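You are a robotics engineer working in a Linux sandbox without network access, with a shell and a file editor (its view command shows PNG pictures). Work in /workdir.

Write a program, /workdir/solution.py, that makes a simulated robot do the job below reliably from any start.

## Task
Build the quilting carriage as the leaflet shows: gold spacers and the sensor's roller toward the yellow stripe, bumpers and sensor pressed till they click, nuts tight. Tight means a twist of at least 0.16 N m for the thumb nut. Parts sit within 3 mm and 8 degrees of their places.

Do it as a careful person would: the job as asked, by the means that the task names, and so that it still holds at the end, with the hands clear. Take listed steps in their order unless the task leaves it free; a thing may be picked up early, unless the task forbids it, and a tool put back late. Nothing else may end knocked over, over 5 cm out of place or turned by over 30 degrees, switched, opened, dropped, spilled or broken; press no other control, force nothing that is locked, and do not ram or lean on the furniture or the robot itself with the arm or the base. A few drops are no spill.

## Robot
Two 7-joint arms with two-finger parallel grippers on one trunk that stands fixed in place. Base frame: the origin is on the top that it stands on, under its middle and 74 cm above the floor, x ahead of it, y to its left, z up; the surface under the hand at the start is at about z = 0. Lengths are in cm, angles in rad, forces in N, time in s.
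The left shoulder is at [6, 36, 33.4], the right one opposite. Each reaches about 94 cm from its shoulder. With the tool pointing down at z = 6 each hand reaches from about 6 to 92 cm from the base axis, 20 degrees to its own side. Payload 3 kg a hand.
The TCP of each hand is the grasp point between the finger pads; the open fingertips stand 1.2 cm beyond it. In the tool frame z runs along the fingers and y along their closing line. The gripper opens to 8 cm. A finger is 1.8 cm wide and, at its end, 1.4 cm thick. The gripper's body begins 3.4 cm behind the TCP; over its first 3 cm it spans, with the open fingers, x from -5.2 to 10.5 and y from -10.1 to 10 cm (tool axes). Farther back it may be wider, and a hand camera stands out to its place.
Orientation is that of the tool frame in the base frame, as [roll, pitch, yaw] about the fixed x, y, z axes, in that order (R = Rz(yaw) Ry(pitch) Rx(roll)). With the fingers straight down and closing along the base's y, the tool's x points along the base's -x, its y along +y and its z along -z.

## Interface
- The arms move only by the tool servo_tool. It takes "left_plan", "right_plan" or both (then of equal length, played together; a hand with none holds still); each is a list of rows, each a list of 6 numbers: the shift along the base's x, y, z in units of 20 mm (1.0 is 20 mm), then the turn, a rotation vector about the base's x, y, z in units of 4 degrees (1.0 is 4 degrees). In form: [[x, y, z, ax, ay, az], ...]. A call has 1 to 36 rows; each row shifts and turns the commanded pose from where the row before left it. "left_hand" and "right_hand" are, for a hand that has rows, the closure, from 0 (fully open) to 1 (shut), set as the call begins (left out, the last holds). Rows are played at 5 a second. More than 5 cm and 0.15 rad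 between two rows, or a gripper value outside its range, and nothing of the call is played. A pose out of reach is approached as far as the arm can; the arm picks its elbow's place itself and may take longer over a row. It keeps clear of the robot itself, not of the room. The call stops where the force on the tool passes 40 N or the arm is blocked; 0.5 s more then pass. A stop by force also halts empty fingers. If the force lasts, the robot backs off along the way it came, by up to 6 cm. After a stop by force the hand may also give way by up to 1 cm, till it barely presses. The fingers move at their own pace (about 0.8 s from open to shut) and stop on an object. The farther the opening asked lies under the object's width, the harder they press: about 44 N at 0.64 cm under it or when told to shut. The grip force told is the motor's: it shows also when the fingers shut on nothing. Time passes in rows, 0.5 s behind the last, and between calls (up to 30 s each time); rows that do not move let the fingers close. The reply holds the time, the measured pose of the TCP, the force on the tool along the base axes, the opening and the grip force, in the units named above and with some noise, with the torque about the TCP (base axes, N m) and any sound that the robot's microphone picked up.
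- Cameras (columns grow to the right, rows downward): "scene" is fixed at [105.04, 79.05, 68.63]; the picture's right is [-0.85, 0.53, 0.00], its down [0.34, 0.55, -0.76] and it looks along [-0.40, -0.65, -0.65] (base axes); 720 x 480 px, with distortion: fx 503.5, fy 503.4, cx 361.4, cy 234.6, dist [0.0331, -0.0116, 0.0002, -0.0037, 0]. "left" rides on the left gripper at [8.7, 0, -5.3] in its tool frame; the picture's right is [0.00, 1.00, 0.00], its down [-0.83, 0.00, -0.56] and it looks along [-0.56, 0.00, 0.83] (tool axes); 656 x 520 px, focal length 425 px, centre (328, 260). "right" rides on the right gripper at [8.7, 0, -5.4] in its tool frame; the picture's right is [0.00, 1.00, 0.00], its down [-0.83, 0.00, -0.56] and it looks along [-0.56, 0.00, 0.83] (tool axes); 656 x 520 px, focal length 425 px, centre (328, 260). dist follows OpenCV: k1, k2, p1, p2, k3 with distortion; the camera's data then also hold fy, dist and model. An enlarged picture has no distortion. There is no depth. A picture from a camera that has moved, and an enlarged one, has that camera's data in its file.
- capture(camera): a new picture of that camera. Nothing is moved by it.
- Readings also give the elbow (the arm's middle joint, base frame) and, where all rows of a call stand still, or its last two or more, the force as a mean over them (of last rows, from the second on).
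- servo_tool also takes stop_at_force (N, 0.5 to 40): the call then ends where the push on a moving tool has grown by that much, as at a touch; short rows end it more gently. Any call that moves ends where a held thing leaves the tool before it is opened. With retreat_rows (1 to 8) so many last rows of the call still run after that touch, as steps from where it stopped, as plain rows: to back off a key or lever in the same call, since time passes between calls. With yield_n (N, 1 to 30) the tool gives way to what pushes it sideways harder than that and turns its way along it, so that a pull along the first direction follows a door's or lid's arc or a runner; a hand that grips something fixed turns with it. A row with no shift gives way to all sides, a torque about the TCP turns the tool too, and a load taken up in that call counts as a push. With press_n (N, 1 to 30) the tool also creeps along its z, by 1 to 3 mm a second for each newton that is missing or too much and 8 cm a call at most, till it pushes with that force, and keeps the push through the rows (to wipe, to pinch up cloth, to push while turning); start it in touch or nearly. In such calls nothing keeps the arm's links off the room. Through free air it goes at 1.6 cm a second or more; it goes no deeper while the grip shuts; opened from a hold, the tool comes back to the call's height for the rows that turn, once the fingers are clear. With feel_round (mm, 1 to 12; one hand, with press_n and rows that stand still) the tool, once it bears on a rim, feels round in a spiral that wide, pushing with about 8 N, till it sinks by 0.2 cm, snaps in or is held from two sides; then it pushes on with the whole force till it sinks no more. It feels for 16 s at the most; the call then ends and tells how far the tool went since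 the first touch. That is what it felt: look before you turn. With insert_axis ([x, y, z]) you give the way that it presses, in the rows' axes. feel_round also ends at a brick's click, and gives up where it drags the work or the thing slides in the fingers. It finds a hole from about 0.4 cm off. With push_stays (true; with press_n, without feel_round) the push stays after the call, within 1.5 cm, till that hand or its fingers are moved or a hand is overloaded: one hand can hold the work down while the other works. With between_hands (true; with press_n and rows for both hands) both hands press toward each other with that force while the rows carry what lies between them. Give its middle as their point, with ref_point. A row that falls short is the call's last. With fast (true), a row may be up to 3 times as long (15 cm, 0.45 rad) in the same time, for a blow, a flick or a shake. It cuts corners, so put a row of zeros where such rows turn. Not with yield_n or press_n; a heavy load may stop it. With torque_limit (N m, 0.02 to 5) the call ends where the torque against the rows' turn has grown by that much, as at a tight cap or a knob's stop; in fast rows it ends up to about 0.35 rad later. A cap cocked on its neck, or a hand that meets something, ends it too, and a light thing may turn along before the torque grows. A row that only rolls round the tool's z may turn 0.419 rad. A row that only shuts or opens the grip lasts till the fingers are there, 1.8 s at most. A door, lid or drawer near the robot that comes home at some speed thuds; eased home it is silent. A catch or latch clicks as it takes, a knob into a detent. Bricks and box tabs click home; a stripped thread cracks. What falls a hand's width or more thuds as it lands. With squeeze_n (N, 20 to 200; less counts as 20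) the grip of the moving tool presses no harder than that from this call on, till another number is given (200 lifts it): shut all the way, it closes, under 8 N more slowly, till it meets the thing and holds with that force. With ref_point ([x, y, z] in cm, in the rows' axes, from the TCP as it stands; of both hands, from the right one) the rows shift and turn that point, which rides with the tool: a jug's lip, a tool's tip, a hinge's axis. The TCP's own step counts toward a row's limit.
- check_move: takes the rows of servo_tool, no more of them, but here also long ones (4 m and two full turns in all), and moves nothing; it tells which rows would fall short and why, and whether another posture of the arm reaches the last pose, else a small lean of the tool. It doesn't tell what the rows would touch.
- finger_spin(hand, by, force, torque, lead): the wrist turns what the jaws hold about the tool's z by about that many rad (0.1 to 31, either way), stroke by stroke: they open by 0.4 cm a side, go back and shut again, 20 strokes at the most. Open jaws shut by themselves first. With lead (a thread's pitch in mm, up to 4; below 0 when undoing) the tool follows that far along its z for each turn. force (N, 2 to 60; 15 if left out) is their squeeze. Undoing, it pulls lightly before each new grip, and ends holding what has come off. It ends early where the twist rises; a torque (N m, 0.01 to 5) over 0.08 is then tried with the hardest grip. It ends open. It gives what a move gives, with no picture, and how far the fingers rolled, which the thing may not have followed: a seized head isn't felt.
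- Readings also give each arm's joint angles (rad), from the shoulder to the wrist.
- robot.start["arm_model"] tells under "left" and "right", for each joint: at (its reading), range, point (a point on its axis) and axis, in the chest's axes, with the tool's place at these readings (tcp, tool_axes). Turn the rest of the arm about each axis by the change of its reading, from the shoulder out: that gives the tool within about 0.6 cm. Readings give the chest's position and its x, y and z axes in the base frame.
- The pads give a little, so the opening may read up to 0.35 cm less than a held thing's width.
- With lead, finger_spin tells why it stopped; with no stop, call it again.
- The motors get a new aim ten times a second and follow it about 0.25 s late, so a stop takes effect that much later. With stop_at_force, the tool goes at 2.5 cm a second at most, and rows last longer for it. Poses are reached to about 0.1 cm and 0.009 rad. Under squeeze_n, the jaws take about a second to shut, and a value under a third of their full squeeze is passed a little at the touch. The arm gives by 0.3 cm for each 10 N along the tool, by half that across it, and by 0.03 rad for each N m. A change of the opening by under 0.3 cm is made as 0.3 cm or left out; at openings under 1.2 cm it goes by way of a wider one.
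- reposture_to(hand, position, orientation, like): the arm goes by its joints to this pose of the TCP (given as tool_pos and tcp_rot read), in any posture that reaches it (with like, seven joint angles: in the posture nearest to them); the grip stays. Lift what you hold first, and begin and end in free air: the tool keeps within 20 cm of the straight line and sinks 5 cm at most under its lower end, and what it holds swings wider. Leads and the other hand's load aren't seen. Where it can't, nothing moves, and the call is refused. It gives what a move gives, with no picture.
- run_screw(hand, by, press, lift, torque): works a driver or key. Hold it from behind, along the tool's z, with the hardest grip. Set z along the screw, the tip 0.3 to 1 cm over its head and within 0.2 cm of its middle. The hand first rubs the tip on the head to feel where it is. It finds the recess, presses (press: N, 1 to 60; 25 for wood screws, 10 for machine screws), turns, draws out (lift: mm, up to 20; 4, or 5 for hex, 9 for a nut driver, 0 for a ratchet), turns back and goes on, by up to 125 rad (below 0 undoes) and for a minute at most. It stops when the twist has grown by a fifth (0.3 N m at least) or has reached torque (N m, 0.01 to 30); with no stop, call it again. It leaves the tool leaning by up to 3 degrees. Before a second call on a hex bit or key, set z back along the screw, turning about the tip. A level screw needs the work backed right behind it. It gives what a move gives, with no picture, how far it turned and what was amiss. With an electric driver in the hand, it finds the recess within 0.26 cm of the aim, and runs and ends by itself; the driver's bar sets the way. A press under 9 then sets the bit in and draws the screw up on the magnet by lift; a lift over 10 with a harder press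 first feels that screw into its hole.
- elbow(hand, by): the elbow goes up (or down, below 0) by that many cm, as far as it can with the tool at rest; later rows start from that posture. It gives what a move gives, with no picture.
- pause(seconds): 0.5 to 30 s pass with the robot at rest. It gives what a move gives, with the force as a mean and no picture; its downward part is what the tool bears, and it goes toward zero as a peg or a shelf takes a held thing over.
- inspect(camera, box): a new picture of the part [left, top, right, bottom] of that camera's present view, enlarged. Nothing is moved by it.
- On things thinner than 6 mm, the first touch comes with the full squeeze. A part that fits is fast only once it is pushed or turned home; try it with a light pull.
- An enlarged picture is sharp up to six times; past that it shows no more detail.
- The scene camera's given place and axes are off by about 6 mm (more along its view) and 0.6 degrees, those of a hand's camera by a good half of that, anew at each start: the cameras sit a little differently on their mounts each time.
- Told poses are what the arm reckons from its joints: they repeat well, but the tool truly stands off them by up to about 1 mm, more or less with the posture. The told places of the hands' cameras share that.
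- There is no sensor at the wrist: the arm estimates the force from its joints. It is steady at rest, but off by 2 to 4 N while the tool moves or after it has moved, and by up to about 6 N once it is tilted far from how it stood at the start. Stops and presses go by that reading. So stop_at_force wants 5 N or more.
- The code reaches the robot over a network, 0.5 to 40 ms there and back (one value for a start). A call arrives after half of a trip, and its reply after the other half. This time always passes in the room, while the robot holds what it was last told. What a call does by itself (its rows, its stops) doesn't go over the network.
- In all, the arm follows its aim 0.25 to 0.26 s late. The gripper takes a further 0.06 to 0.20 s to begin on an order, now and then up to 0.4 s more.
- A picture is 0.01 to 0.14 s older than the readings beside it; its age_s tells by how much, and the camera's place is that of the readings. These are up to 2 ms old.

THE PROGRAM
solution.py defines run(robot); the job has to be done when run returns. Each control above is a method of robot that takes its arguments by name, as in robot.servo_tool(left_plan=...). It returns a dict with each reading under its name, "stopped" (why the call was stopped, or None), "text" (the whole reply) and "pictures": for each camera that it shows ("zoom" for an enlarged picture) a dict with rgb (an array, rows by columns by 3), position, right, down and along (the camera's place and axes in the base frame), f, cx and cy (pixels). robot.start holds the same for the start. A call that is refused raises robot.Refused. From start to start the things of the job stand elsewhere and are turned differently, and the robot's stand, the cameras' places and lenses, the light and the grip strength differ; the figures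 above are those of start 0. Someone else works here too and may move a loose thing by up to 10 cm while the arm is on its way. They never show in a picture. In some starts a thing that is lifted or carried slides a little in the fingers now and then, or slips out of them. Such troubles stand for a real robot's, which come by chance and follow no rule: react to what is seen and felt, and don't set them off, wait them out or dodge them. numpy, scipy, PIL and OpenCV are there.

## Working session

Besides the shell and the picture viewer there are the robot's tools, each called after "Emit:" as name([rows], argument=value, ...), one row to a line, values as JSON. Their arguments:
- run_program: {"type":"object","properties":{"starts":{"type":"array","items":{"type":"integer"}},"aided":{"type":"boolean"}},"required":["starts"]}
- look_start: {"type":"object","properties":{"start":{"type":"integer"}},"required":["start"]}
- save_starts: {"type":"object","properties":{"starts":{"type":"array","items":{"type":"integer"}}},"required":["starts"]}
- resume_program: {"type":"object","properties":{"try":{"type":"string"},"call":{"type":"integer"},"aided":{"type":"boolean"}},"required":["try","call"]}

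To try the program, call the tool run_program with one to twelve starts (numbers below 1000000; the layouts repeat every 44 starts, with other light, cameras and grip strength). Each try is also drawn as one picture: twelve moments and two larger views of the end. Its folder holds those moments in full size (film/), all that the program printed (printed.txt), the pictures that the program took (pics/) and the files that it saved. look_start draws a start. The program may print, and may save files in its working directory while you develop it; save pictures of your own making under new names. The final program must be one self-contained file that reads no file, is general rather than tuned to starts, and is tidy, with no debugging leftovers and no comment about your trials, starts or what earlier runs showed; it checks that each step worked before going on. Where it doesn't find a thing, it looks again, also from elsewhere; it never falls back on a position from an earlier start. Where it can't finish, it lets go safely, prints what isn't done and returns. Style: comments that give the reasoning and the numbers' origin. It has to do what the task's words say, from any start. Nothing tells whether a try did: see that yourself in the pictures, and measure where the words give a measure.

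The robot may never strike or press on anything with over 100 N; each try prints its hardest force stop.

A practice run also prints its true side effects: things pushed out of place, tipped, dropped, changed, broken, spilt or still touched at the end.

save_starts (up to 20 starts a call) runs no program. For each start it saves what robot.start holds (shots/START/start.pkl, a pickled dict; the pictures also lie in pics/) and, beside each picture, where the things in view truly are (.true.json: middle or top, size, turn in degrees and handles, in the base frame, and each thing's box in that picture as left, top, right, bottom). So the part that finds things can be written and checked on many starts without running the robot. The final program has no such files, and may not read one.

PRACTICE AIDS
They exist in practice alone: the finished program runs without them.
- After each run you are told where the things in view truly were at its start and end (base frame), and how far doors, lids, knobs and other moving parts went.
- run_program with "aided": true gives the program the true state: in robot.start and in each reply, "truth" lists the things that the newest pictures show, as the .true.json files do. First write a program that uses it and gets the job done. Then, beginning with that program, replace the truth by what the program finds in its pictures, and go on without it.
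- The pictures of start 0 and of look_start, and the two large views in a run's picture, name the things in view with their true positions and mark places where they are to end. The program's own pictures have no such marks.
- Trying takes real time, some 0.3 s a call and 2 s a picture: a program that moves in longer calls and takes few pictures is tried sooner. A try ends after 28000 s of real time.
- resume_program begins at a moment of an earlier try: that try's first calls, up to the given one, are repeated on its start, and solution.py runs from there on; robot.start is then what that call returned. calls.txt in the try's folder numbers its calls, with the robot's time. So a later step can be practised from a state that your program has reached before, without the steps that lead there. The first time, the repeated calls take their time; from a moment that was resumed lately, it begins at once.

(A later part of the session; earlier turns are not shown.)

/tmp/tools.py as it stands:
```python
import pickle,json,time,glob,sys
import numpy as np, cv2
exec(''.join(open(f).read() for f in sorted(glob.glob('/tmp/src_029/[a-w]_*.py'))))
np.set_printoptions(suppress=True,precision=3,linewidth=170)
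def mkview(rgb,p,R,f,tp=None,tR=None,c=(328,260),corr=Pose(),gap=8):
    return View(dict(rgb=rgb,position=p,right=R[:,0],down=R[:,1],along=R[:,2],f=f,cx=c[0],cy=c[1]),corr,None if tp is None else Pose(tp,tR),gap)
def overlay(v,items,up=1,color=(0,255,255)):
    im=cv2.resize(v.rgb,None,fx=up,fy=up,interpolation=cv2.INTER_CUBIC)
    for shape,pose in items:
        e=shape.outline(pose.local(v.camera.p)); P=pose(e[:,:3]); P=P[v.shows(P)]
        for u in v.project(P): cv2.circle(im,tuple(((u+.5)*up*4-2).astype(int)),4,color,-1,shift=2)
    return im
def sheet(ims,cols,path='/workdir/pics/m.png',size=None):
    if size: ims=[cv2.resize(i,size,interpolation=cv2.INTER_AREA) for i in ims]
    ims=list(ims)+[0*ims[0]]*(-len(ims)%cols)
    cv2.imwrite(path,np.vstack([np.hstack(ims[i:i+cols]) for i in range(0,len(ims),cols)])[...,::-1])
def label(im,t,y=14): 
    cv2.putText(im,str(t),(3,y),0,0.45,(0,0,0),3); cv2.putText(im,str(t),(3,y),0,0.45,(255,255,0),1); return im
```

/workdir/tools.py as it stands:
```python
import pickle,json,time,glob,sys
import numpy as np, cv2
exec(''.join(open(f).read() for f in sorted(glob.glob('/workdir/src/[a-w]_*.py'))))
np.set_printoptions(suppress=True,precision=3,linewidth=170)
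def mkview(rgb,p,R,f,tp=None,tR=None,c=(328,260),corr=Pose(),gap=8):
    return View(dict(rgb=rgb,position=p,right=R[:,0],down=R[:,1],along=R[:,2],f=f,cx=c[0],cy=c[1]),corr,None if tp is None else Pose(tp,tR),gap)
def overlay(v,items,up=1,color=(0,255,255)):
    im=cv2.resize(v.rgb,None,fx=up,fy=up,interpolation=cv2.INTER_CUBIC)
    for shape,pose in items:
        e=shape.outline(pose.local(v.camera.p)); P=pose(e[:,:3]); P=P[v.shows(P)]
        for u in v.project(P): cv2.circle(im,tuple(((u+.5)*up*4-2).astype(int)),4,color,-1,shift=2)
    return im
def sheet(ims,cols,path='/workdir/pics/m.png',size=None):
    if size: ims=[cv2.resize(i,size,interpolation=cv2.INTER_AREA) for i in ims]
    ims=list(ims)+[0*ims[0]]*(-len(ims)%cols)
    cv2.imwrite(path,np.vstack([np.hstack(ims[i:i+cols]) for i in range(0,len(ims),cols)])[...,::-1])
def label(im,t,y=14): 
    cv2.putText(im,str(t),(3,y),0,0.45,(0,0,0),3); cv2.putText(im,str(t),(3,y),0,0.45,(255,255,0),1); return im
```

```bash
cd /workdir && cat src/l_job.py | head -250
```

```text
# ---------------------------------------------------------------- handling the parts

CLEAR_SIGN = 0.5    # in the survey most parts score 0.6 and more, lettering and glints up to 0.45


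class Blocked(Trouble):
    """There is no room for the fingers."""


class Handler(Rig):
    """Measures loose parts, picks them up and lays them down."""

    def close_look(self, arm, part, views, reach):
        """Adds a close picture of a part to `views` and locates the part in them: (score, pose)."""
        near = part.pose.p
        views.append(arm.look(near, part.kind.radius + reach + 0.5))
        score, pose = locate(views, part.kind, near, self.world, reach, part.pose if part.located else None)
        log("look", part.kind.name, round(score, 2), pose.p, round(pose.tilt), len(views))
        show(views[-1], [(part.kind.shape, pose)], "look")
        return score, pose

    def examine(self, part):
        """Measures a part, and its close neighbours, since the fingers must pass between them. Tells if it is there."""
        views = []
        # A clear sighting scores 1.1 to 1.5 and bare ground under 0.6. Steel on its rim needs a second side.
        for needed in (1.05, 0.8, 0.75):
            arm = self.face(part.pose.p, 19, unlike=views)
            score, pose = self.close_look(arm, part, views, 1.6)
            if score > needed or (score < 0.45 and len(views) > 1):
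                break
        if score <= needed:
            self.world.parts.remove(part)
            return False
        part.pose, part.located, part.doubtful, part.score = pose, True, False, score
        self.world.add(part)
        for other in self.neighbours(part):
            if not other.located:
                score, found = self.close_look(arm, other, [], 1.6)
                if score > 1.0:
                    other.pose, other.located = found, True
        return True

    def neighbours(self, part):
        """The loose parts that leave less than a finger's thickness and its play beside a part, the nearest first."""
        gaps = {other: flat_distance(other.pose.p, part.pose.p) - other.kind.radius - part.kind.radius
                for other in self.world.parts if other is not part and not other.doubtful}
        return sorted((other for other in gaps if gaps[other] < 2.6), key=gaps.get)

    def get_over(self, part, slot):
        """Brings an open hand over a part by the best plan that the arm can follow. Gives that plan."""
        refused = []
        for grip, landing in plans(self.world, part, slot, self.arms):
            sort = (grip.arm, landing is None, grip.rough)
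            if refused.count(sort) < 3:
                log("plan", grip.arm.side, grip.stance.p, round(grip.stance.yaw), grip.stance.lean, round(grip.opening, 1), round(grip.room, 2), "ROUGH" * grip.rough, landing and (landing.stance.p, round(landing.stance.yaw), landing.stance.lean, round(grip.tilt(landing.stance.lean)), landing.hole), round(time.time() - T0))
                if self.go(grip.arm, grip.stance.shifted(5 * UP), grip.opening) and grip.arm.can_follow([grip.stance]):
                    return grip, landing
                refused.append(sort)
        raise Blocked(f"the fingers cannot get at a {part.kind.name}")

    def take(self, part, slot):
        """Picks a part up, with a last look from just above it. Gives the landing planned for it, if any."""
        views = []
        for _ in range(4):
            grip, landing = self.get_over(part, slot)
            arm, before = grip.arm, part.pose
            score, pose = self.close_look(arm, part, views, 0.6)
            if score < 0.6 and self.world.screened(before.p, views[-1].camera.p) < 0.2:
                self.world.parts.remove(part)
                raise Missing(f"a {part.kind.name} has been moved")
            # On its rim steel shows little from some sides; then the first measure stands.
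            if score > 0.9:
                part.pose = pose
            turned = min(angle_between(part.pose.axis, sign * before.axis) for sign in (1, -1))
            if np.linalg.norm(part.pose.p - before.p) < 0.3 and turned < 7:
                break
        else:
            raise Trouble(f"a {part.kind.name} does not lie still")
        goal = grip.stance.shifted(part.pose.p - before.p)
        arm.approach(goal, (2.6, 1.9))
        if arm.feel(goal) and arm.pose.p[2] > goal.p[2] + 0.25:
            raise Missing(f"the fingers met something on the way down to a {part.kind.name}")
        if grip.held.p[2] > DEEPEST + 0.1 and part.kind is WASHER:
            arm.feel(goal.shifted(-0.8 * UP), step=0.1)
        self.close_on(grip)
        return landing

    def close_on(self, grip):
        arm, part = grip.arm, grip.part
        planned = grip.held.p[1]
        grip.held = arm.pose.inverse() @ part.pose
        grip.held.p[1] = planned    # the fingers centre it between them
        arm.set_fingers(0)
        # The pads give by up to 0.35 cm; a hexagon may turn from its corners onto its flats.
        least = 1.0 if grip.rough else min(grip.width, part.kind.width) - 0.4
        if not least < arm.gap < grip.width + 0.2:
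            raise Missing(f"the fingers did not close on a {part.kind.name}")
        self.grip, arm.holding = grip, True
        way_out = self.world.way_out(part)
        if way_out.any():
            arm.feel(arm.stance.shifted(way_out + 0.1 * UP), step=0.25)
        arm.move([arm.stance.shifted(1.2 * UP)], shift=0.4)
        arm.move([arm.stance.shifted(2.5 * UP)], shift=1.2)

    def check_grip(self, view):
        """Measures how the part sits in the fingers: as it was taken, sunk by its weight, or slid any way."""
        grip, shape, tool = self.grip, self.grip.part.kind.shape, view.tool
        taken = tool @ grip.held
        sunk = [taken.shifted(-by * UP) for by in (-0.2, 0.15, 0.3, 0.45, 0.6, 0.8)]
        slid = [tool @ Pose(grip.held.p + (x, 0, z), spin([0, np.radians(pitch), 0]) @ grip.held.R)
                for x in (-0.3, 0, 0.3) for z in (-0.25, 0, 0.25, 0.5) for pitch in (-15, 0, 15)]
        support, pose = 0.0, taken
        for starts, play in (([taken], (0.06, 0.06, 0.06, 1, 3, 3)), (sunk, (0.03, 0.06, 0.15, 1, 3, 3)), (slid, (0.2, 0.06, 0.2, 2, 8, 3))):
            fit = best_fit(view, shape, starts, play, frame=tool.R)
            log("grip", round(fit[0], 2), (tool.inverse() @ fit[1]).p - grip.held.p, round(angle_between(fit[1].axis, taken.axis), 1))
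            # One picture tells little about the distance, so a freer fit is believed only if it is clearly better.
            if fit[0] > support + 0.13:
                support, pose = fit
        if support < 0.45:
            raise Trouble(f"a {grip.part.kind.name} cannot be made out in the fingers")
        grip.held = tool.inverse() @ pose

    def sight(self, mark, pose):
        """One picture of the held part and of a stud's tip or a hole under it. Gives where that is."""
        arm = self.grip.arm
        view = arm.look((arm.pose(self.grip.held.p) + pose.p) / 2, 3.8)
        self.check_grip(view)
        starts = [pose.shifted([x, y, 0]) for x, y in itertools.product((0, -0.25, 0.25, -0.5, 0.5), repeat=2)]
        support, found = best_fit(view, mark, starts, (0.3, 0.3, 0.01, 0.01, 0.01, 0.01))
        log("sight", round(support, 2), found.p - pose.p)
        show(view, [(self.grip.part.kind.shape, arm.pose @ self.grip.held), (mark, found)], "sight")
        if support < 0.4:
            raise Missing("a stud or hole is not where it was")
        return found.p

    def let_go(self, rest):
        """Opens the fingers just clear of the part and lifts them off."""
        grip, self.grip = self.grip, None
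        grip.part.pose = rest
        grip.arm.lift_off(grip.width + 0.9)

    def stand_in_hole(self, landing):
        """Feels a bumper's stem into a hole of the holder board."""
        grip, arm = self.grip, self.grip.arm
        seen = self.sight(holes_shape(0.475), Pose(landing.hole))
        if grip.tilt(landing.stance.lean) > 25:
            raise Trouble("a bumper has turned in the fingers")
        # The camera looks almost level here and cannot tell the range. So the board's known place
        # gives the first guess along the line of sight, and the stem tries nearer and farther.
        ray = unit(seen - arm.pose(CAMERA_AT))
        hole = seen + ray * ((landing.hole - seen) @ ray)
        for farther in (0, 0.25, -0.25, 0.5, -0.5):
            goal = Stance.placing(grip.held(STEM_TIP), hole + farther * unit(ray * [1, 1, 0]), landing.stance.yaw, landing.stance.lean)
            arm.approach(goal, (1.0, 0.55, 0.25))
            if not arm.feel(goal.shifted(-0.5 * UP), step=0.15) or arm.pose.p[2] < goal.p[2] - 0.25:
                return log("stem", farther, hole - landing.hole)
            arm.move([arm.stance.shifted(0.6 * UP)])
        raise Trouble("a bumper's stem missed the holder's hole")

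    def set_down(self, landing, surely_free=False):
        arm, goal = self.grip.arm, landing.stance
        if not self.go(arm, goal.shifted(3 * UP)):
            self.world.bumps.append([*landing.rest.p[:2], 2.0, 0.0])
            raise Trouble("there is no way to the place for setting a part down")
        if landing.hole is not None:
            self.stand_in_hole(landing)
        # A part that has slid in the fingers mostly touches under 0.5 cm early; more may be something in the way.
        elif arm.feel(goal, step=0.25) and arm.pose.p[2] > goal.p[2] + 0.8 and not surely_free:
            self.world.bumps.append([*landing.rest.p[:2], 4.0, 3.0])
            raise Missing("the place for setting a part down is taken")
        self.let_go(landing.rest)

    def put_away(self):
        """Lays down what is held, as level as the hand can: in a free place, or else where it came from."""
        grip = self.grip
        lean = min(range(-30, 41, 10), key=lambda lean: abs(lean) if grip.part.kind is BUMPER or grip.rough else grip.tilt(lean))
        for landing in itertools.islice(flat_landings(self.world, grip, lean), 1):
            try:
                return self.set_down(landing)
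            except Trouble:
                if not grip.arm.holding:
                    raise
                grip.arm.move([grip.arm.stance.shifted(3 * UP)])
        self.set_down(Landing(grip.stance, grip.origin), surely_free=True)

    def make_room(self, part):
        """Takes a neighbour out of the way of a part that the fingers cannot get at."""
        for other in self.neighbours(part):
            if not self.examine(other):
                return
            try:
                return self.set_down(self.take(other, None))
            except Blocked:
                continue
        raise Blocked(f"the fingers cannot get at a {part.kind.name}")

    def search_plate(self, kind):
        """Looks closely on and round the fitted wheels and the sensor, where the survey may miss a fallen part."""
        world, found = self.world, []
        for base in [part for part in world.fitted if part.kind in (SENSOR, WHEEL)]:
            top = base.pose.p + (base.kind.above + 0.5) * UP
            view = self.face(top, 20).look(top, 5.5)
            strays = find_strays(view, kind, world)
            log("top", base.pose.p, [(round(p.score, 2), world.plate.pose.local(p.pose.p).round(1).tolist(), round(p.pose.tilt)) for p in strays], round(time.time() - T0))
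            show(view, [(kind.shape, p.pose) for p in strays], "top")
            found += strays
        for part in sorted(found, key=lambda part: part.score):    # the clearest sighting of a part stands
            world.add(part)
        for part in found:
            if part in world.parts:
                self.examine(part)
        self.searched = kind

    def choose(self, slot):
        """Finds and measures the handiest part for a slot. One that is unaccounted for may lie in the way, so it comes first."""
        world, kind = self.world, slot.kind

        def cost(part):
            return self.failures_near(part) + 1.5 * part.doubtful + 2 * max(0, 0.6 - part.score) \
                - 0.5 * part.located + flat_distance(part.pose.p, slot.pose(world).p) / 60

        def candidates():
            return [part for part in world.parts if part.kind is kind]

        if all(part.doubtful for part in candidates()):
            self.survey()
        if sum(part.score > CLEAR_SIGN for part in candidates()) < world.loose(kind) and self.searched is not kind:
            self.search_plate(kind)
        for part in sorted(candidates(), key=cost):
            if self.examine(part):
                return part
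            self.failures.append(part.pose.p)
            if part.score > CLEAR_SIGN and not part.doubtful and world.plate.outside(part.pose.p) > 0:
                raise Missing(f"a {kind.name} has been moved")
        raise Missing(f"no {kind.name} is to be seen")

    def failures_near(self, part):
        return sum(flat_distance(point, part.pose.p) < 2 for point in self.failures)

    def fetch(self, slot):
        """Gets a part into the fingers, level and ready for its slot; it is laid down anew as often as that takes."""
        part = self.choose(slot)
        try:
            for _ in range(7):
                try:
                    landing = self.take(part, slot)
                except Blocked:
                    self.make_room(part)
```

```bash
cd /workdir && cat src/l_job.py | tail -n +251
```

```text
                else:
                    if landing is None:
                        return
                    self.set_down(landing)
                if not self.examine(part):
                    raise Missing(f"a {slot.kind.name} is not where it was left")
            raise Trouble(f"a {slot.kind.name} would not lie level")
        except Trouble:
            self.failures.append(part.pose.p)
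            raise


# ---------------------------------------------------------------- building

THREAD = 37.0    # rad from where a nut takes to where it seats: 0.73 cm
TORQUE = 0.28    # N m: the task's 0.16 and the 0.1 by which the wrist's reading may be off; the fingers slip at 0.3 to 0.4


class Job(Handler):
    def __init__(self, robot):
        super().__init__(robot)
        self.placed = None    # the grip by which a part was brought to the slot in work, till it has been checked there

    def mount(self, slot):
        """Fits the held part and lets go of it."""
        grip, arm, kind, world = self.grip, self.grip.arm, slot.kind, self.world
        stance, low = mounting_stance(world, grip, slot), np.array([0, 0, -kind.below])
        mark = world.plate.pose @ Pose([*slot.at, slot.entry])
        # The camera looks under the part at about 45 degrees, so that hovers a good radius over the mark.
        hover = 2.5 if kind is SENSOR else max(2.0, kind.radius + 0.8)
        try:
            if stance is None or not self.go(arm, Stance.placing(grip.held(low), mark.p + hover * UP, stance.yaw)):
                raise Trouble(f"there is no way to the place of the {slot}")
        finally:    # a part that slips out over its stud may fall onto it
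            self.placed = grip if slot.on_stud and flat_distance(arm.pose.p, mark.p) < 2 else None
        point = self.sight(slot.mark, mark)
        if grip.tilt() > (4 if kind is NUT else 12):
            raise Trouble(f"a {kind.name} has turned in the fingers")
        lean = -grip.pitch() if grip.tilt() > 3 and kind is not NUT else 0
        yaw = stance.yaw + (wrap(mark.yaw - (arm.pose @ grip.held).yaw) if kind is SENSOR else 0)
        entry = Stance.placing(grip.held(low), point, yaw, lean)
        seated = entry.shifted((slot.seat - slot.entry + kind.shoulder - kind.below) * UP)
        arm.sounds = ""
        arm.approach(entry, (1.0, 0.55, 0.25))
        if kind is NUT:
            self.start_nut(entry)
            return self.screw_down(arm, np.r_[point[:2], seated.p[2]], THREAD)
        # Chamfers pull the part in from 1.5 mm off, which takes about 10 N against the arm's give.
        arm.feel(entry.shifted(-min(0.9, entry.p[2] - seated.p[2] - 0.25) * UP), 12, step=0.15)
        entered = self.feel_round(entry.p[2] - 0.3)
        if not slot.on_stud:    # its catch may be what holds it up; the click will tell
            self.press_home(seated)
        elif entered:
            arm.feel(arm.stance.at_height(release_height(grip, slot)))
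        else:
            raise Trouble(f"a {kind.name} did not go onto its stud")
        self.placed = grip
        self.let_go(slot.pose(world))

    def feel_round(self, height):
        """Feels round with a part that stands on a rim, which leaves the hand over `height`. Tells whether it went in."""
        arm = self.grip.arm
        if arm.pose.p[2] > height:
            arm.play([arm.aim] * 3, press_n=8, feel_round=4)
            log("ROUND", short(arm.reply)[0], arm.pose.p[2] - height)
            arm.take_stock()
        return arm.pose.p[2] <= height

    def start_nut(self, entry):
        """Sets the held nut on its stud's chamfer, where it stays by itself."""
        arm = self.grip.arm
        if not arm.feel(entry.shifted(-0.8 * UP), step=0.15) or arm.pose.p[2] > entry.p[2] + 0.3:
            raise Missing("a thumb nut did not come to rest on its stud")
        log("nut touch", arm.pose.p - entry.p)
        if not self.feel_round(entry.p[2] - NUT_START / 3):
            raise Trouble("a thumb nut did not go onto its stud")
        self.grip, arm.holding = None, False
        arm.move([arm.stance.at_height(arm.pose.p[2] - 0.06)])    # 2 N of the arm's give, for the thread to take

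    def press_home(self, seated):
        """Presses till the catch snaps. The arm gives 0.3 cm for each 10 N, so the aim lies under the seat."""
        arm = self.grip.arm
        for force in (30, 38):
            arm.feel(arm.stance.at_height(seated.p[2] - 1.9), force, step=0.15)
            if "snap" in arm.sounds or "click" in arm.sounds:
                break
        else:
            raise Trouble(f"the {self.grip.part.kind.name} did not click")
        if not arm.reply["stopped"]:
            arm.move([arm.stance.at_height(arm.pose.p[2] + 0.1)])

    def screw_down(self, arm, seat, way):
        """Runs the nut between the fingers down about `way` rad, tightens it and lifts off. `seat` is the TCP's last place."""
        turned = 0.0
        while turned < THREAD + 35:
            # Weak fingers slip on the ribs at about TORQUE. Once they have had a good try at that, less will do.
            rolled, tight = arm.spin(10.0, TORQUE if turned < way + 10 else 0.8 * TORQUE)
            turned += max(rolled, 2.0)
            if arm.gap < NUT.width - 0.4:
                raise Missing("the fingers lost a thumb nut")
            if tight and turned > way - 4:    # any earlier, it has only caught on something
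                log("TIGHT", turned)
                return arm.lift_off(NUT.width + 0.9)
            # The hand wanders by up to 1 mm a stroke; it would drag the loose plate along or climb off the nut.
            height = max(0, way - turned) * PITCH / (2 * np.pi)
            arm.move([Stance(seat + height * UP, arm.stance.yaw)], NUT.width + 0.9)
        raise Trouble("a thumb nut does not get tight")

    def come_back(self, slot):
        """Returns to a part that was left on its stud when something went wrong, to bring it down from there."""
        self.check_plate()
        arm, seat = self.placed.arm, slot.pose(self.world).p + DEPTHS[slot.kind] * UP
        stance = Stance(seat + 0.4 * UP, arm.middle_yaw(seat) + 45 * arm.sign)
        if not self.go(arm, stance.shifted(5 * UP), slot.kind.width + 1.4):
            raise Trouble(f"there is no way to the place of the {slot}")
        if slot.kind is NUT:
            if not arm.feel(stance):
                arm.set_fingers(NUT.width - 0.8)
            if abs(arm.gap - NUT.width) > 0.4:
                self.placed = None
                raise Missing("a thumb nut has come off its stud")
            self.screw_down(arm, seat, 0)
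        elif slot.kind is WASHER:    # it may hang askew on the thread; fingers astride the stud tap it down
            arm.set_fingers(1.4)
            arm.feel(stance.at_height(slot.seat + TIP), 10, step=0.25)
            log("TAP", arm.pose.p[2] - TIP)
            arm.move([stance.shifted(5 * UP)])
            arm.set_fingers(slot.kind.width + 1.4)

    def check_seat(self, slot):
        """Looks whether the part just let go sits in its place, and whether the plate has moved."""
        world, kind, seated = self.world, slot.kind, slot.pose(self.world)
        arm, part = self.placed.arm, self.placed.part
        view = arm.look(seated.p, 3.4)
        edges, flat = EdgeSearch(view, seated.p, 1.2), (0.3, 0.3, 0.01, 1, 1, 10)
        starts = [edges.slide(kind.shape, seated @ Pose(R=turn_z(turn)))[1] for turn in ((0, 15, 30, 45) if kind is GOLD else (0,))]
        support, pose = best_fit(view, kind.shape, starts + [seated], flat)
        log("VERIFY", slot, round(support, 2), pose.p - seated.p, round(pose.tilt, 1), round(wrap(pose.yaw - seated.yaw)))
        show(view, [(kind.shape, pose)], "verify")
        if slot.on_stud:    # what has clicked sits
            # Seen aslant, a part that hangs too high seems to lie beside the stud's tip, or a nut beside its wheel.
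            shape, z = (WHEEL.shape, 3.0) if kind is NUT else (slot.mark, STUD_TOP)
            starts = [Pose([at[0] + x, at[1] + y, z]) for at in (pose.p, seated.p) for x, y in itertools.product((0, -0.3, 0.3), repeat=2)]
            seen, axis = best_fit(view, shape, starts, flat)
            log("axis", round(seen, 2), round(flat_distance(axis.p, pose.p), 2))
            if support < (0.58 if kind is WASHER else 0.5) or flat_distance(axis.p, pose.p) > 0.25:
                # A nut may be on its thread, so it must not be pulled. Anything else counts as loose again.
                self.placed = self.placed if kind is NUT else None
                raise Missing(f"the {slot} does not sit right")
        part.pose, self.placed = seated, None
        world.parts = [other for other in world.parts if other is not part]
        world.fitted.append(part)
        self.plate_moved = kind is NUT or flat_distance(pose.p, seated.p) > 0.35

    def recover(self, trouble):
        """Gets the hands empty and clear after a step went wrong, and looks round again if things have moved."""
        if self.grip is not None and not self.grip.arm.holding:
            self.grip = None
        for arm in self.arms:
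            if arm.pose.p[2] < 8.5:
                if not arm.holding:
                    arm.set_fingers(max(arm.opening, min(arm.gap + 1, FULL_GAP)))
                arm.move([arm.stance.at_height(9)], shift=1)
        if self.grip is not None:
            self.placed = None
            self.put_away()
        if isinstance(trouble, Missing) and self.placed is None:
            self.check_plate()
            self.survey()

    def insist(self, step, tries):
        """Does a step, recovering from what goes wrong in it or in the recovery itself. Tells whether it was done."""
        trouble = None
        for _ in range(tries):
            try:
                if trouble is not None:
                    self.recover(trouble)
                step()
                return True
            except (Trouble, self.robot.Refused) as new:
                log("TROUBLE", new)
                print(f"trouble: {new}")
                trouble = new
        return False

    def fit(self, slot):
        log("=====", slot, max(arm.reply["time_s"] for arm in self.arms), round(time.time() - T0))
        if self.placed is None:
            if self.plate_moved:
                self.check_plate()
            self.fetch(slot)
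            self.mount(slot)
        else:
            self.come_back(slot)
        self.check_seat(slot)

    def withdraw(self):
        """Leaves the hands empty and clear of the work."""
        self.recover(None)
        for arm in self.arms if self.world else ():
            self.park(arm)

    def build(self):
        """Works through the leaflet as far as it gets. Gives the slots that stay empty."""
        left, right = self.arms
        todo = leaflet_order()
        if all(self.insist(step, 3) for step in (self.find_plate, lambda: self.calibrate(right), lambda: self.calibrate(left), self.survey)):
            while todo and self.insist(lambda: self.fit(todo[0]), 10):
                todo.pop(0)
        if not self.insist(self.withdraw, 3):
            print("the hands could not be taken clear")
        log("GIVEUP" if todo else "DONE", round(time.time() - T0))
        return todo


def run(robot):
    todo = Job(robot).build()
    print("not done: " + "; ".join(map(str, todo)) if todo else "the carriage is built")
```

```bash
cd /workdir && ls runs | grep -E "start(41|85)" ; cat lg.sh; cat t14.py; grep -v "^   " runs/030_start85/log.txt | tail -30 | cut -c1-220; cat runs/030_start85/printed.txt | tail -20
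```

```text
023_start41
030_start85
#!/bin/bash
grep -v "^   [lr] \|^    \[v\|^plate\|^leaflet\|^survey\|^look\|^sight\|^grip" runs/$1/log.txt | cut -c1-${2:-200}
from t6 import *
import tools; tools.log=lambda *a:None
class FakeRobot:
    class Refused(Exception): pass
    def __init__(s,st): s.start=pickle.load(open(f'shots/{st}/start.pkl','rb'))
def world(st,upto):
    w,items=loadclose(st); d=pickle.load(open(f'runs/012_start{st}/tour.pkl','rb')); T=[V(v) for v in d['views']]
    w.chart=table_chart(w,2); w.bare=bare_mat(T,w.chart); w.cloth=cloth_map(T,w.chart)
    w.parts=[]; order=leaflet_order()
    w.fitted=[Part(s.kind,s.pose(w),located=True) for s in order[:upto]]
    return w,[Arm(FakeRobot(st),s) for s in ('left','right')],order[upto]
if __name__=='__main__':
    st=sys.argv[1]; upto=int(sys.argv[2]); tilt=float(sys.argv[3])
    w,arms,slot=world(st,upto); kind=slot.kind; R=spin([0,np.radians(tilt),0])
    for xy in eval(sys.argv[4]):
        z=(xy[2] if len(xy)>2 else 1.0)+kind.shape.lowest(R)
        part=Part(kind,w.plate.pose@Pose([xy[0],xy[1],z],R),located=True); w.parts=[part]; t=time.time()
        g,l=next(plans(w,part,slot,arms),(None,None))
        print(xy,'->',g and (g.arm.side,round(g.stance.yaw),g.stance.lean,round(float(g.opening),1),round(float(g.room),2),g.held.p.round(2),g.rough),l and (l.stance.p.round(1),l.stance.lean,round(g.tilt(l.stance.lean))),f'{time.time()-t:.1f}s')
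top [61.38 21.67  3.  ] [] 2139
top [61.48  6.67  3.  ] [(np.float64(0.96), [7.6, -4.0, 1.6], 180)] 2146
top [50.38 21.59  3.  ] [] 2149
top [50.48  6.59  3.  ] [] 2151
look thumb nut 1.13 [63.6  10.23  1.55] 180 1
look thumb nut 1.13 [63.59 10.23  1.55] 180 1
plan left [63.55 10.16  2.69] -120 -25.0 3.9 0.16  (array([ 56.96, -11.07,   2.48]), -120, 51.0, 104, None) 2157
ELBOW left 0.6156758237419808 [-0.007, 0.705, 0.377, 1.808, 0.264, 0.787, -1.998]
look thumb nut 1.14 [63.56 10.24  1.55] 180 1
look thumb nut 1.35 [ 57.08 -10.2    2.14] 90 1
plan left [ 56.96 -10.42   2.92] -119 -25.0 3.9 0.59  (array([ 51.11, -12.8 ,   2.51]), -120, 46.0, 19, None) 2180
look thumb nut 1.29 [ 57.09 -10.15   2.14] 90 1
look thumb nut 1.33 [ 51.47 -12.5    1.85] 0 1
plan left [ 51.47 -12.5    2.45] -120 0.0 3.9 0.38  None 2198
look thumb nut 1.33 [ 51.49 -12.47   1.86] 0 1
grip 0.23 [ 0.    0.01 -0.  ] 2.5
grip 0.93 [-0.   -0.03  0.23] 0.2
grip 0.93 [-0.04 -0.03  0.25] 0.0
sight 0.78 [-0.04 -0.02 -0.  ]
nut touch [ 0.02  0.01 -0.13]
spin 10.0 0.28 [61.33  6.73  6.58] -214 4.05 10.001 4 None 1752.6 2279
spin 10.0 0.28 [61.32  6.64  6.36] -67 3.97 10.001 5 None 1800.9 2352
spin 10.0 0.28 [61.26  6.57  6.12] -101 4.06 10.001 5 None 1841.6 2417
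spin 10.0 0.28 [61.21  6.58  5.99] -122 3.97 7.61 5 the twist at the wrist rose to the torque asked for 1879.8 2480
TIGHT 37.613
VERIFY thumb nut at (5.5, -7.5) on the plate 0.88 [-0.18 -0.22  0.  ] 0.8 0
axis 0.56 0.04
===== thumb nut at (-5.5, 7.5) on the plate 1883.5 2482
plate 0.87 [55.84 14.01 -0.02] -0.1
look thumb nut 1.19 [43.33 42.22  1.32] 42 1
  File "solution.py", line 2240, in fit
    self.fetch(slot)
    ~~~~~~~~~~^^^^^^
  File "solution.py", line 2047, in fetch
    landing = self.take(part, slot)
  File "solution.py", line 1866, in take
    grip, landing = self.get_over(part, slot)
                    ~~~~~~~~~~~~~^^^^^^^^^^^^
  File "solution.py", line 1853, in get_over
    for grip, landing in plans(self.world, part, slot, self.arms):
                         ~~~~~^^^^^^^^^^^^^^^^^^^^^^^^^^^^^^^^^^^
  File "solution.py", line 1606, in plans
    yield from relaying_plans(world, part, arms, None, rough=True)
  File "solution.py", line 1569, in relaying_plans
    for grip in grips(world, part, arms, (-25, 0, 20, 40) if rough else LEANS, rough):
                ~~~~~^^^^^^^^^^^^^^^^^^^^^^^^^^^^^^^^^^^^^^^^^^^^^^^^^^^^^^^^^^^^^^^^
  File "solution.py", line 1420, in grips
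    for depth in sorted({DEPTHS[kind], 0.75, 0.88, DEEPEST}) + [FLAT_DEPTH] * (by_tips and lean == 0):
                                                               ~~~~~~~~~~~~~^~~~~~~~~~~~~~~~~~~~~~~~~
TypeError: can't multiply sequence by non-int of type 'numpy.bool'
```

```bash
cd /workdir && cat tools.py; cat t11.py; cat t7.py
```

```text
import pickle,json,time,glob,sys
import numpy as np, cv2
exec(''.join(open(f).read() for f in sorted(glob.glob('/workdir/src/[a-w]_*.py'))))
np.set_printoptions(suppress=True,precision=3,linewidth=170)
def mkview(rgb,p,R,f,tp=None,tR=None,c=(328,260),corr=Pose(),gap=8):
    return View(dict(rgb=rgb,position=p,right=R[:,0],down=R[:,1],along=R[:,2],f=f,cx=c[0],cy=c[1]),corr,None if tp is None else Pose(tp,tR),gap)
def overlay(v,items,up=1,color=(0,255,255)):
    im=cv2.resize(v.rgb,None,fx=up,fy=up,interpolation=cv2.INTER_CUBIC)
    for shape,pose in items:
        e=shape.outline(pose.local(v.camera.p)); P=pose(e[:,:3]); P=P[v.shows(P)]
        for u in v.project(P): cv2.circle(im,tuple(((u+.5)*up*4-2).astype(int)),4,color,-1,shift=2)
    return im
def sheet(ims,cols,path='/workdir/pics/m.png',size=None):
    if size: ims=[cv2.resize(i,size,interpolation=cv2.INTER_AREA) for i in ims]
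    ims=list(ims)+[0*ims[0]]*(-len(ims)%cols)
    cv2.imwrite(path,np.vstack([np.hstack(ims[i:i+cols]) for i in range(0,len(ims),cols)])[...,::-1])
def label(im,t,y=14): 
    cv2.putText(im,str(t),(3,y),0,0.45,(0,0,0),3); cv2.putText(im,str(t),(3,y),0,0.45,(255,255,0),1); return im
from tools import *
import re,os
def log(*a): pass
def load(run):
    d='/workdir/runs/'+run; L=open(d+'/log.txt').read().split('\n')
    cal=[np.array(re.findall(r'-?\d+\.\d*',l.split(']')[0]),float) for l in L if l.startswith('calib')]
    cal={'right':cal[0],'left':cal[1]}
    js=sorted(glob.glob(d+'/pics/*.json'),key=lambda f:int(os.path.basename(f).split('_')[0]))
    def view(f,side,mat=None,gap=8):
        p=json.load(open(f)); p['rgb']=cv2.imread(f[:-4]+'png')[...,::-1]
        p['position']=np.array(p['position'])-cal[side][8]*UP
        v=View(p,Pose(cal[side][:3]),None,gap,mat)
        mount=Pose(CAMERA_AT,np.array([[0,1,0],[-.827,0,-.562],[-.562,0,.827]]).T)
        return View(p,Pose(cal[side][:3]),v.told@mount.inverse(),gap,mat)
    zs=[f for f in js if 'zoom' in f]; first=js.index(zs[0])
    wide=[(f,'left' if 'left' in f else 'right') for f in js[3:first]]
    tour=[view(f,s) for f,s in wide[-8:]]
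    mats={s:np.median([view(f,s).mat for f,t in wide if t==s][:5],0) for s in cal}
    x=cal['left']; w=World(Pose([x[6],x[7],0],turn_z(x[9])))
    w.boards=[find_board(tour,w,HOLDER,HOLDER_HALF,HOLDER_TOP,1),find_board(tour,w,TRAY,TRAY_HALF,TRAY_TOP,-1)]
    looks=[]; side='left'; gap=8
    for i,l in enumerate(L):
        if re.match(r'   [lr] \d',l): side='left' if l[3]=='l' else 'right'; gap=float(l.split('gap')[1].split()[0])
        m=re.match(r'look (.*?) (-?\d\.\d+) \[(.*)\] (\d+) (\d)',l)
        if m:
            n=int(L[i+1].strip()[2:-1])
            looks.append(dict(n=n,kind=[k for k in KINDS if k.name==m[1]][0],score=float(m[2]),p=np.array(m[3].split(),float),tilt=int(m[4]),views=int(m[5]),view=lambda n=n,side=side,gap=gap:view(zs[n-1],side,mats[side],gap)))
    return w,looks
if __name__=='__main__':
    ims=[]
    for arg in sys.argv[1:]:
        run,*ns=arg.split(','); w,looks=load(run)
        for l in looks:
            if (ns and str(l['n']) not in ns): continue
            v=l['view'](); near=v.on_level((328,260),min(l['p'][2],2.3))
            t=time.time(); s,p=locate([v],l['kind'],near,w,1.6)
            bad=np.linalg.norm(p.p-l['p'])>0.3 or abs(p.tilt-l['tilt'])>8 or s<l['score']-0.12
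            if ns or bad:
                print(run,l['n'],l['kind'].name,'was',l['score'],l['p'],l['tilt'],l['views'],'now',round(s,2),p.p.round(2),round(p.tilt),round(time.time()-t,1),flush=True)
                ims.append(label(overlay(v,[(l['kind'].shape,p)]),f"{run} {l['n']} {s:.2f}"))
    sheet(ims[:20],4,size=(328,260))
from t6 import *
import tools; tools.log=lambda *a:None
class FakeRobot:
    class Refused(Exception): pass
    def __init__(s,st): s.start=pickle.load(open(f'shots/{st}/start.pkl','rb'))
for st in sys.argv[1:]:
    w,items=loadclose(st); d=pickle.load(open(f'runs/012_start{st}/tour.pkl','rb')); T=[V(v) for v in d['views']]
    w.chart=table_chart(w,2); w.bare=bare_mat(T,w.chart); w.cloth=cloth_map(T,w.chart)
    P=find_parts(T,w)
    arms=[Arm(FakeRobot(st),s) for s in ('left','right')]
    w.parts=[Part(k,locate([a],k,p,w)[1],located=True) for k,p,a,b in items]
    for part in w.parts:
        if part.level and part.kind in (NUT,WASHER,SENSOR) and 0: continue
        slot=[s for s in leaflet_order() if s.kind is part.kind][0]; t=time.time()
        g,l=next(plans(w,part,slot,arms),(None,None))
        print(st,part.kind.name[:6],part.pose.p.round(1),round(part.pose.tilt),'->',g and (g.arm.side,round(g.stance.yaw),g.stance.lean,round(float(g.opening),1),round(float(g.room),2),round(float(g.held.p[2]),2)),l and (l.stance.p.round(1),round(l.stance.yaw),l.stance.lean,round(g.tilt(l.stance.lean)),l.hole is not None),f'{time.time()-t:.1f}s')
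```

```bash
cd /workdir && grep -n "thumb nut" runs/023_start41/log.txt | grep -E "look|=====" | cut -c1-120 | head -30; grep -n "^plan" runs/023_start41/log.txt | tail -8 | cut -c1-200; grep "^survey" runs/030_start85/log.txt | tail -1; grep "^leaflet" runs/030_start85/log.txt | tail -1; ls runs/030_start85 | tail -8; cat t6.py | head -30
```

```text
287:===== thumb nut at (5.5, -7.5) on the plate 358.1 590
289:look thumb nut 1.25 [58.71 40.28  2.25] 0 1
293:look thumb nut 1.31 [58.72 40.3   2.26] 0 1
104:plan left [64.35 47.35  2.68] -105 0.0 3.2 0.21  None 301
132:plan left [60.07 57.92  1.67] -79 -15.0 3.2 1.53  (array([55.58, 61.45,  1.72]), -120, -15.0, 90, None) 356
151:plan left [55.92 61.59  1.8 ] -120 41.0 3.2 0.17  (array([64.47, 47.66,  2.88]), -105, -38.0, 11, array([64.36, 47.26,  1.19])) 384
176:plan left [64.25 47.24  2.68] -105 0.0 3.2 0.21  None 419
204:plan left [50.71 -4.68  2.26] -70 0.0 3.2 0.19  None 468
233:plan left [73.53 15.68  1.46] -75 0.0 6.0 2.53  None 506
262:plan left [58.7  34.49  3.05] -45 0.0 3.4 0.58  None 548
291:plan left [58.71 40.28  2.85] -30 0.0 3.9 0.38  None 595
survey [('thum', 0.94, [63.0, 54.0]), ('thum', 0.9, [43.0, 42.0]), ('thum', 0.5, [63.0, 11.0])]
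leaflet 1.77 [37.52 12.91  0.  ] -6.6
v109_look.jpg
v110_look.jpg
v111_look.jpg
v112_look.jpg
v113_look.jpg
v114_sight.jpg
v115_verify.jpg
v116_look.jpg
from tools import *
def V(v):
    w=mkview(v['rgb'],v['p'],v['R'],v['f'],v['tp'],v['tR'],v['c'],Pose(**v['corr']),v.get('gap',8)); w.mat=v['mat']; return w
def loadclose(st,run='012'):
    d=pickle.load(open(f'runs/{run}_start{st}/close.pkl','rb'))
    w=World(Pose(**d['plate'])); w.boards=[Slab(Pose(**d['boards'][0]),HOLDER_HALF,HOLDER_TOP),Slab(Pose(**d['boards'][1]),TRAY_HALF,TRAY_TOP)]; w.leaflet=Pose(**d['leaflet'])
    return w,[([k for k in KINDS if k.name==n][0],p,V(a),V(b)) for n,p,a,b in d['items']]
def crop(v,shape,pose,r,size=200):
    im=overlay(v,[(shape,pose)]); c=v.project(pose.p); h=r*v.scale(pose.p)
    M=np.array([[size/2/h,0,size/2-c[0]*size/2/h],[0,size/2/h,size/2-c[1]*size/2/h]])
    return cv2.warpAffine(cv2.GaussianBlur(im,(0,0),0.5),M,(size,size))
if __name__=='__main__':
    ims=[]
    for st in sys.argv[1:]:
        w,items=loadclose(st)
        for k,p,a,b in items:
            t=time.time(); s1,p1=locate([a],k,p,w); t1=time.time()-t
            s2,p2=locate([a,b],k,p1.p,w,0.8,p1); t2=time.time()-t-t1
            p3=fit_pose([a,b],k.shape,p2,(.3,.3,.3,5,5,5))
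            print(st,k.name[:6],f'{s1:.2f} {s2:.2f}',p1.p.round(2),round(p1.tilt),(p2.p-p1.p).round(2),round(p2.tilt),(p3.p-p2.p).round(2),round(p3.tilt),f'{t1:.1f} {t2:.1f}')
            ims+=[label(crop(a,k.shape,p1,k.radius+.8),f'{s1:.2f} t{p1.tilt:.0f}'),label(crop(b,k.shape,p2,k.radius+.8),f'{s2:.2f} t{p2.tilt:.0f}')]
    sheet(ims,10)
```

```bash
cd /workdir && cat mont.py; python mont.py 3 0.7 runs/030_start85/v116_look.jpg runs/030_start35/v097_look.jpg runs/030_start35/v098_look.jpg runs/030_start35/v099_look.jpg runs/030_start35/v100_look.jpg runs/030_start35/v101*.jpg; grep -n -B1 -E "v09[6-9]|v10[01]" runs/030_start35/log.txt | cut -c1-150
```

```text
import sys,glob
from PIL import Image,ImageDraw
def mont(fs,out,cols=4,scale=1.0,crop=None):
    ims=[Image.open(f).convert('RGB') for f in fs]
    if crop: ims=[i.crop(crop) for i in ims]
    w,h=[int(x*scale) for x in ims[0].size]
    M=Image.new('RGB',(cols*w,-(-len(ims)//cols)*h))
    for i,im in enumerate(ims):
        im=im.resize((w,h),Image.LANCZOS); ImageDraw.Draw(im).text((2,2),fs[i].split('/')[-1][:-4],fill='yellow')
        M.paste(im,((i%cols)*w,(i//cols)*h))
    M.save(out)
if __name__=='__main__':
    mont(sys.argv[3:],'pics/m.png',int(sys.argv[1]),float(sys.argv[2]))
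910-look thumb nut 1.26 [53.27 40.24  2.25] 0 1
911:    [v096]
--
914-look thumb nut 1.35 [53.27 40.25  2.26] 0 1
915:    [v097]
--
961-look thumb nut 1.33 [56.57 21.45  1.55] 180 1
962:    [v098]
--
966-look thumb nut 1.27 [56.23 21.13  2.05] 0 1
967:    [v099]
--
970-look thumb nut 1.28 [56.23 21.13  2.05] 0 2
971:    [v100]
--
982-sight 0.7 [ 0.04  0.02 -0.  ]
983:    [v101]
```

View /workdir/pics/m.png

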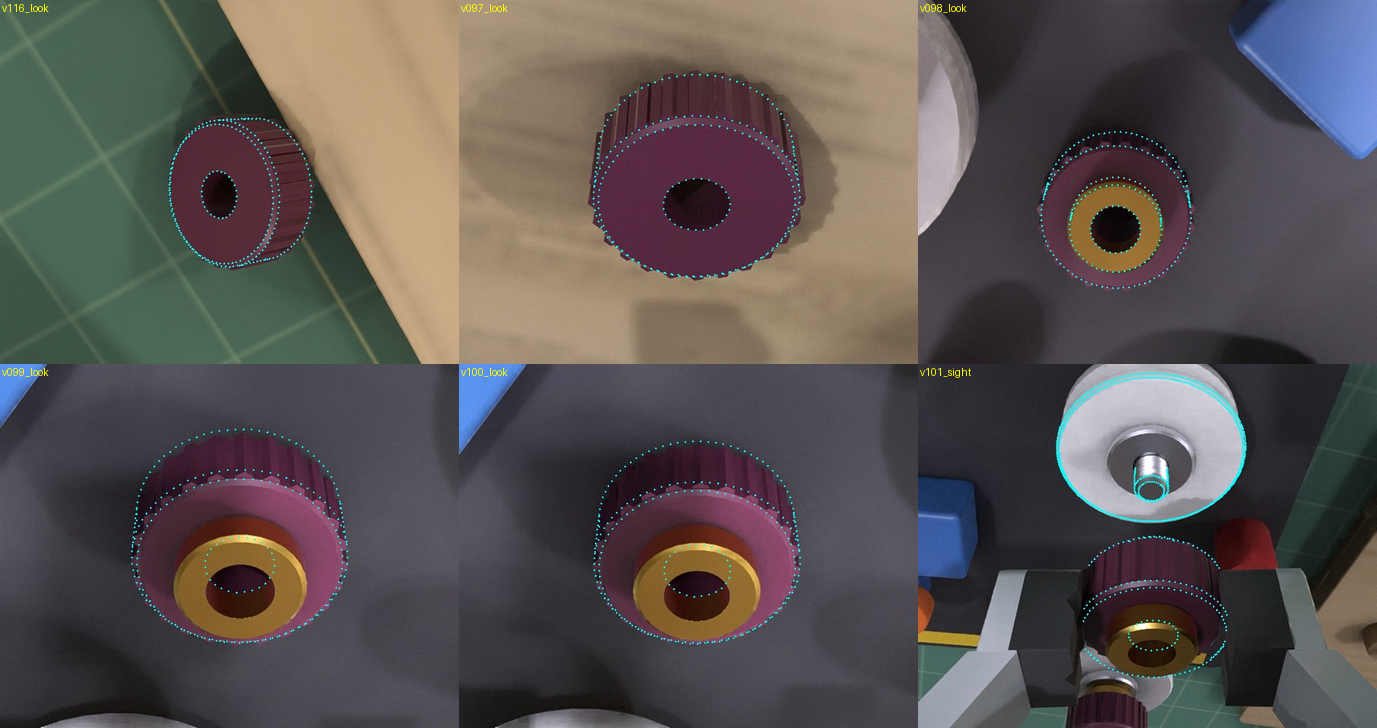

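```bash
cd /workdir && grep -n -E "^look washer|^plan|TROUBLE|^    \[v|TRUTH" runs/030_start38/log.txt | awk -F: '$1>0' | grep -n -A12 -m1 "47.7" | cut -c1-200; grep -E "^look washer|^plan|TROUBLE|^    \[v|TRUTH" runs/030_start37/log.txt | grep -B3 -A8 -m1 "40.9" | cut -c1-200; grep "^leaflet\|^calib" runs/030_start37/log.txt | head -4
```

```text
89:595:look washer 1.02 [47.77 10.42  2.1 ] 86 1
90-596:    [v065]
91-598:look washer 0.96 [47.78 10.4   2.1 ] 90 2
92-599:    [v066]
93-601:look washer 0.95 [47.8  10.41  2.1 ] 89 1
94-602:    [v067]
95-604:look washer 0.93 [47.8  10.41  2.1 ] 89 2
96-605:    [v068]
97-606:plan left [47.82 10.27  3.17] -81 -15.0 3.4 0.12  (array([ 53.21, -12.01,   2.51]), -120, 46.0, 30, None) 1127
98-608:look washer 0.51 [48.24  8.97  1.67] 31 1
99-609:    [v069]
100-610:TROUBLE a washer has been moved
101-633:look washer 1.41 [64.46 34.65  2.15] 0 1
    [v070]
TRUTH [([5.5, 7.5, 4.0], 180)]
TROUBLE INJECTED drop
look washer 1.36 [40.96 13.2   0.15] 0 1
    [v071]
TROUBLE the fingers cannot get at a washer
look washer 1.38 [53.23 34.45  2.15] 0 1
    [v072]
plan left [53.23 34.45  3.05] 45 0.0 3.4 0.58  None 1174
look washer 1.37 [53.25 34.46  2.15] 0 1
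    [v073]
    [v074]
calib [ 0.19  0.22  0.37 -0.    0.    0.   55.5  14.21 -0.01  2.35 -0.    0.  ] 2.26 5
calib [-0.12 -0.08  0.6  -0.   -0.    0.   55.56 14.19  0.01  2.48  0.    0.  ] 1.92 6
leaflet 1.8 [39.08 14.86  0.  ] 4.5
leaflet 1.82 [38.49 14.01  0.  ] 3.3
```

```bash
cd /workdir && python mont.py 4 0.52 runs/030_start38/v065_look.jpg runs/030_start38/v066_look.jpg runs/030_start38/v069_look.jpg runs/030_start37/v071_look.jpg runs/030_start43/v138*.jpg runs/030_start43/v143*.jpg runs/030_start43/v144*.jpg runs/030_start43/v145*.jpg;  grep -E -B1 "\[v1(38|43|44|45)" runs/030_start43/log.txt | cut -c1-200
```

```text
look wheel 0.54 [61.39 19.16  3.02] 36 3
    [v138]
--
look wheel 0.66 [61.59 19.16  3.  ] 35 1
    [v143]
--
look wheel 0.59 [61.4  19.17  2.99] 35 2
    [v144]
--
look wheel 0.47 [61.45 19.62  2.96] 34 3
    [v145]
```

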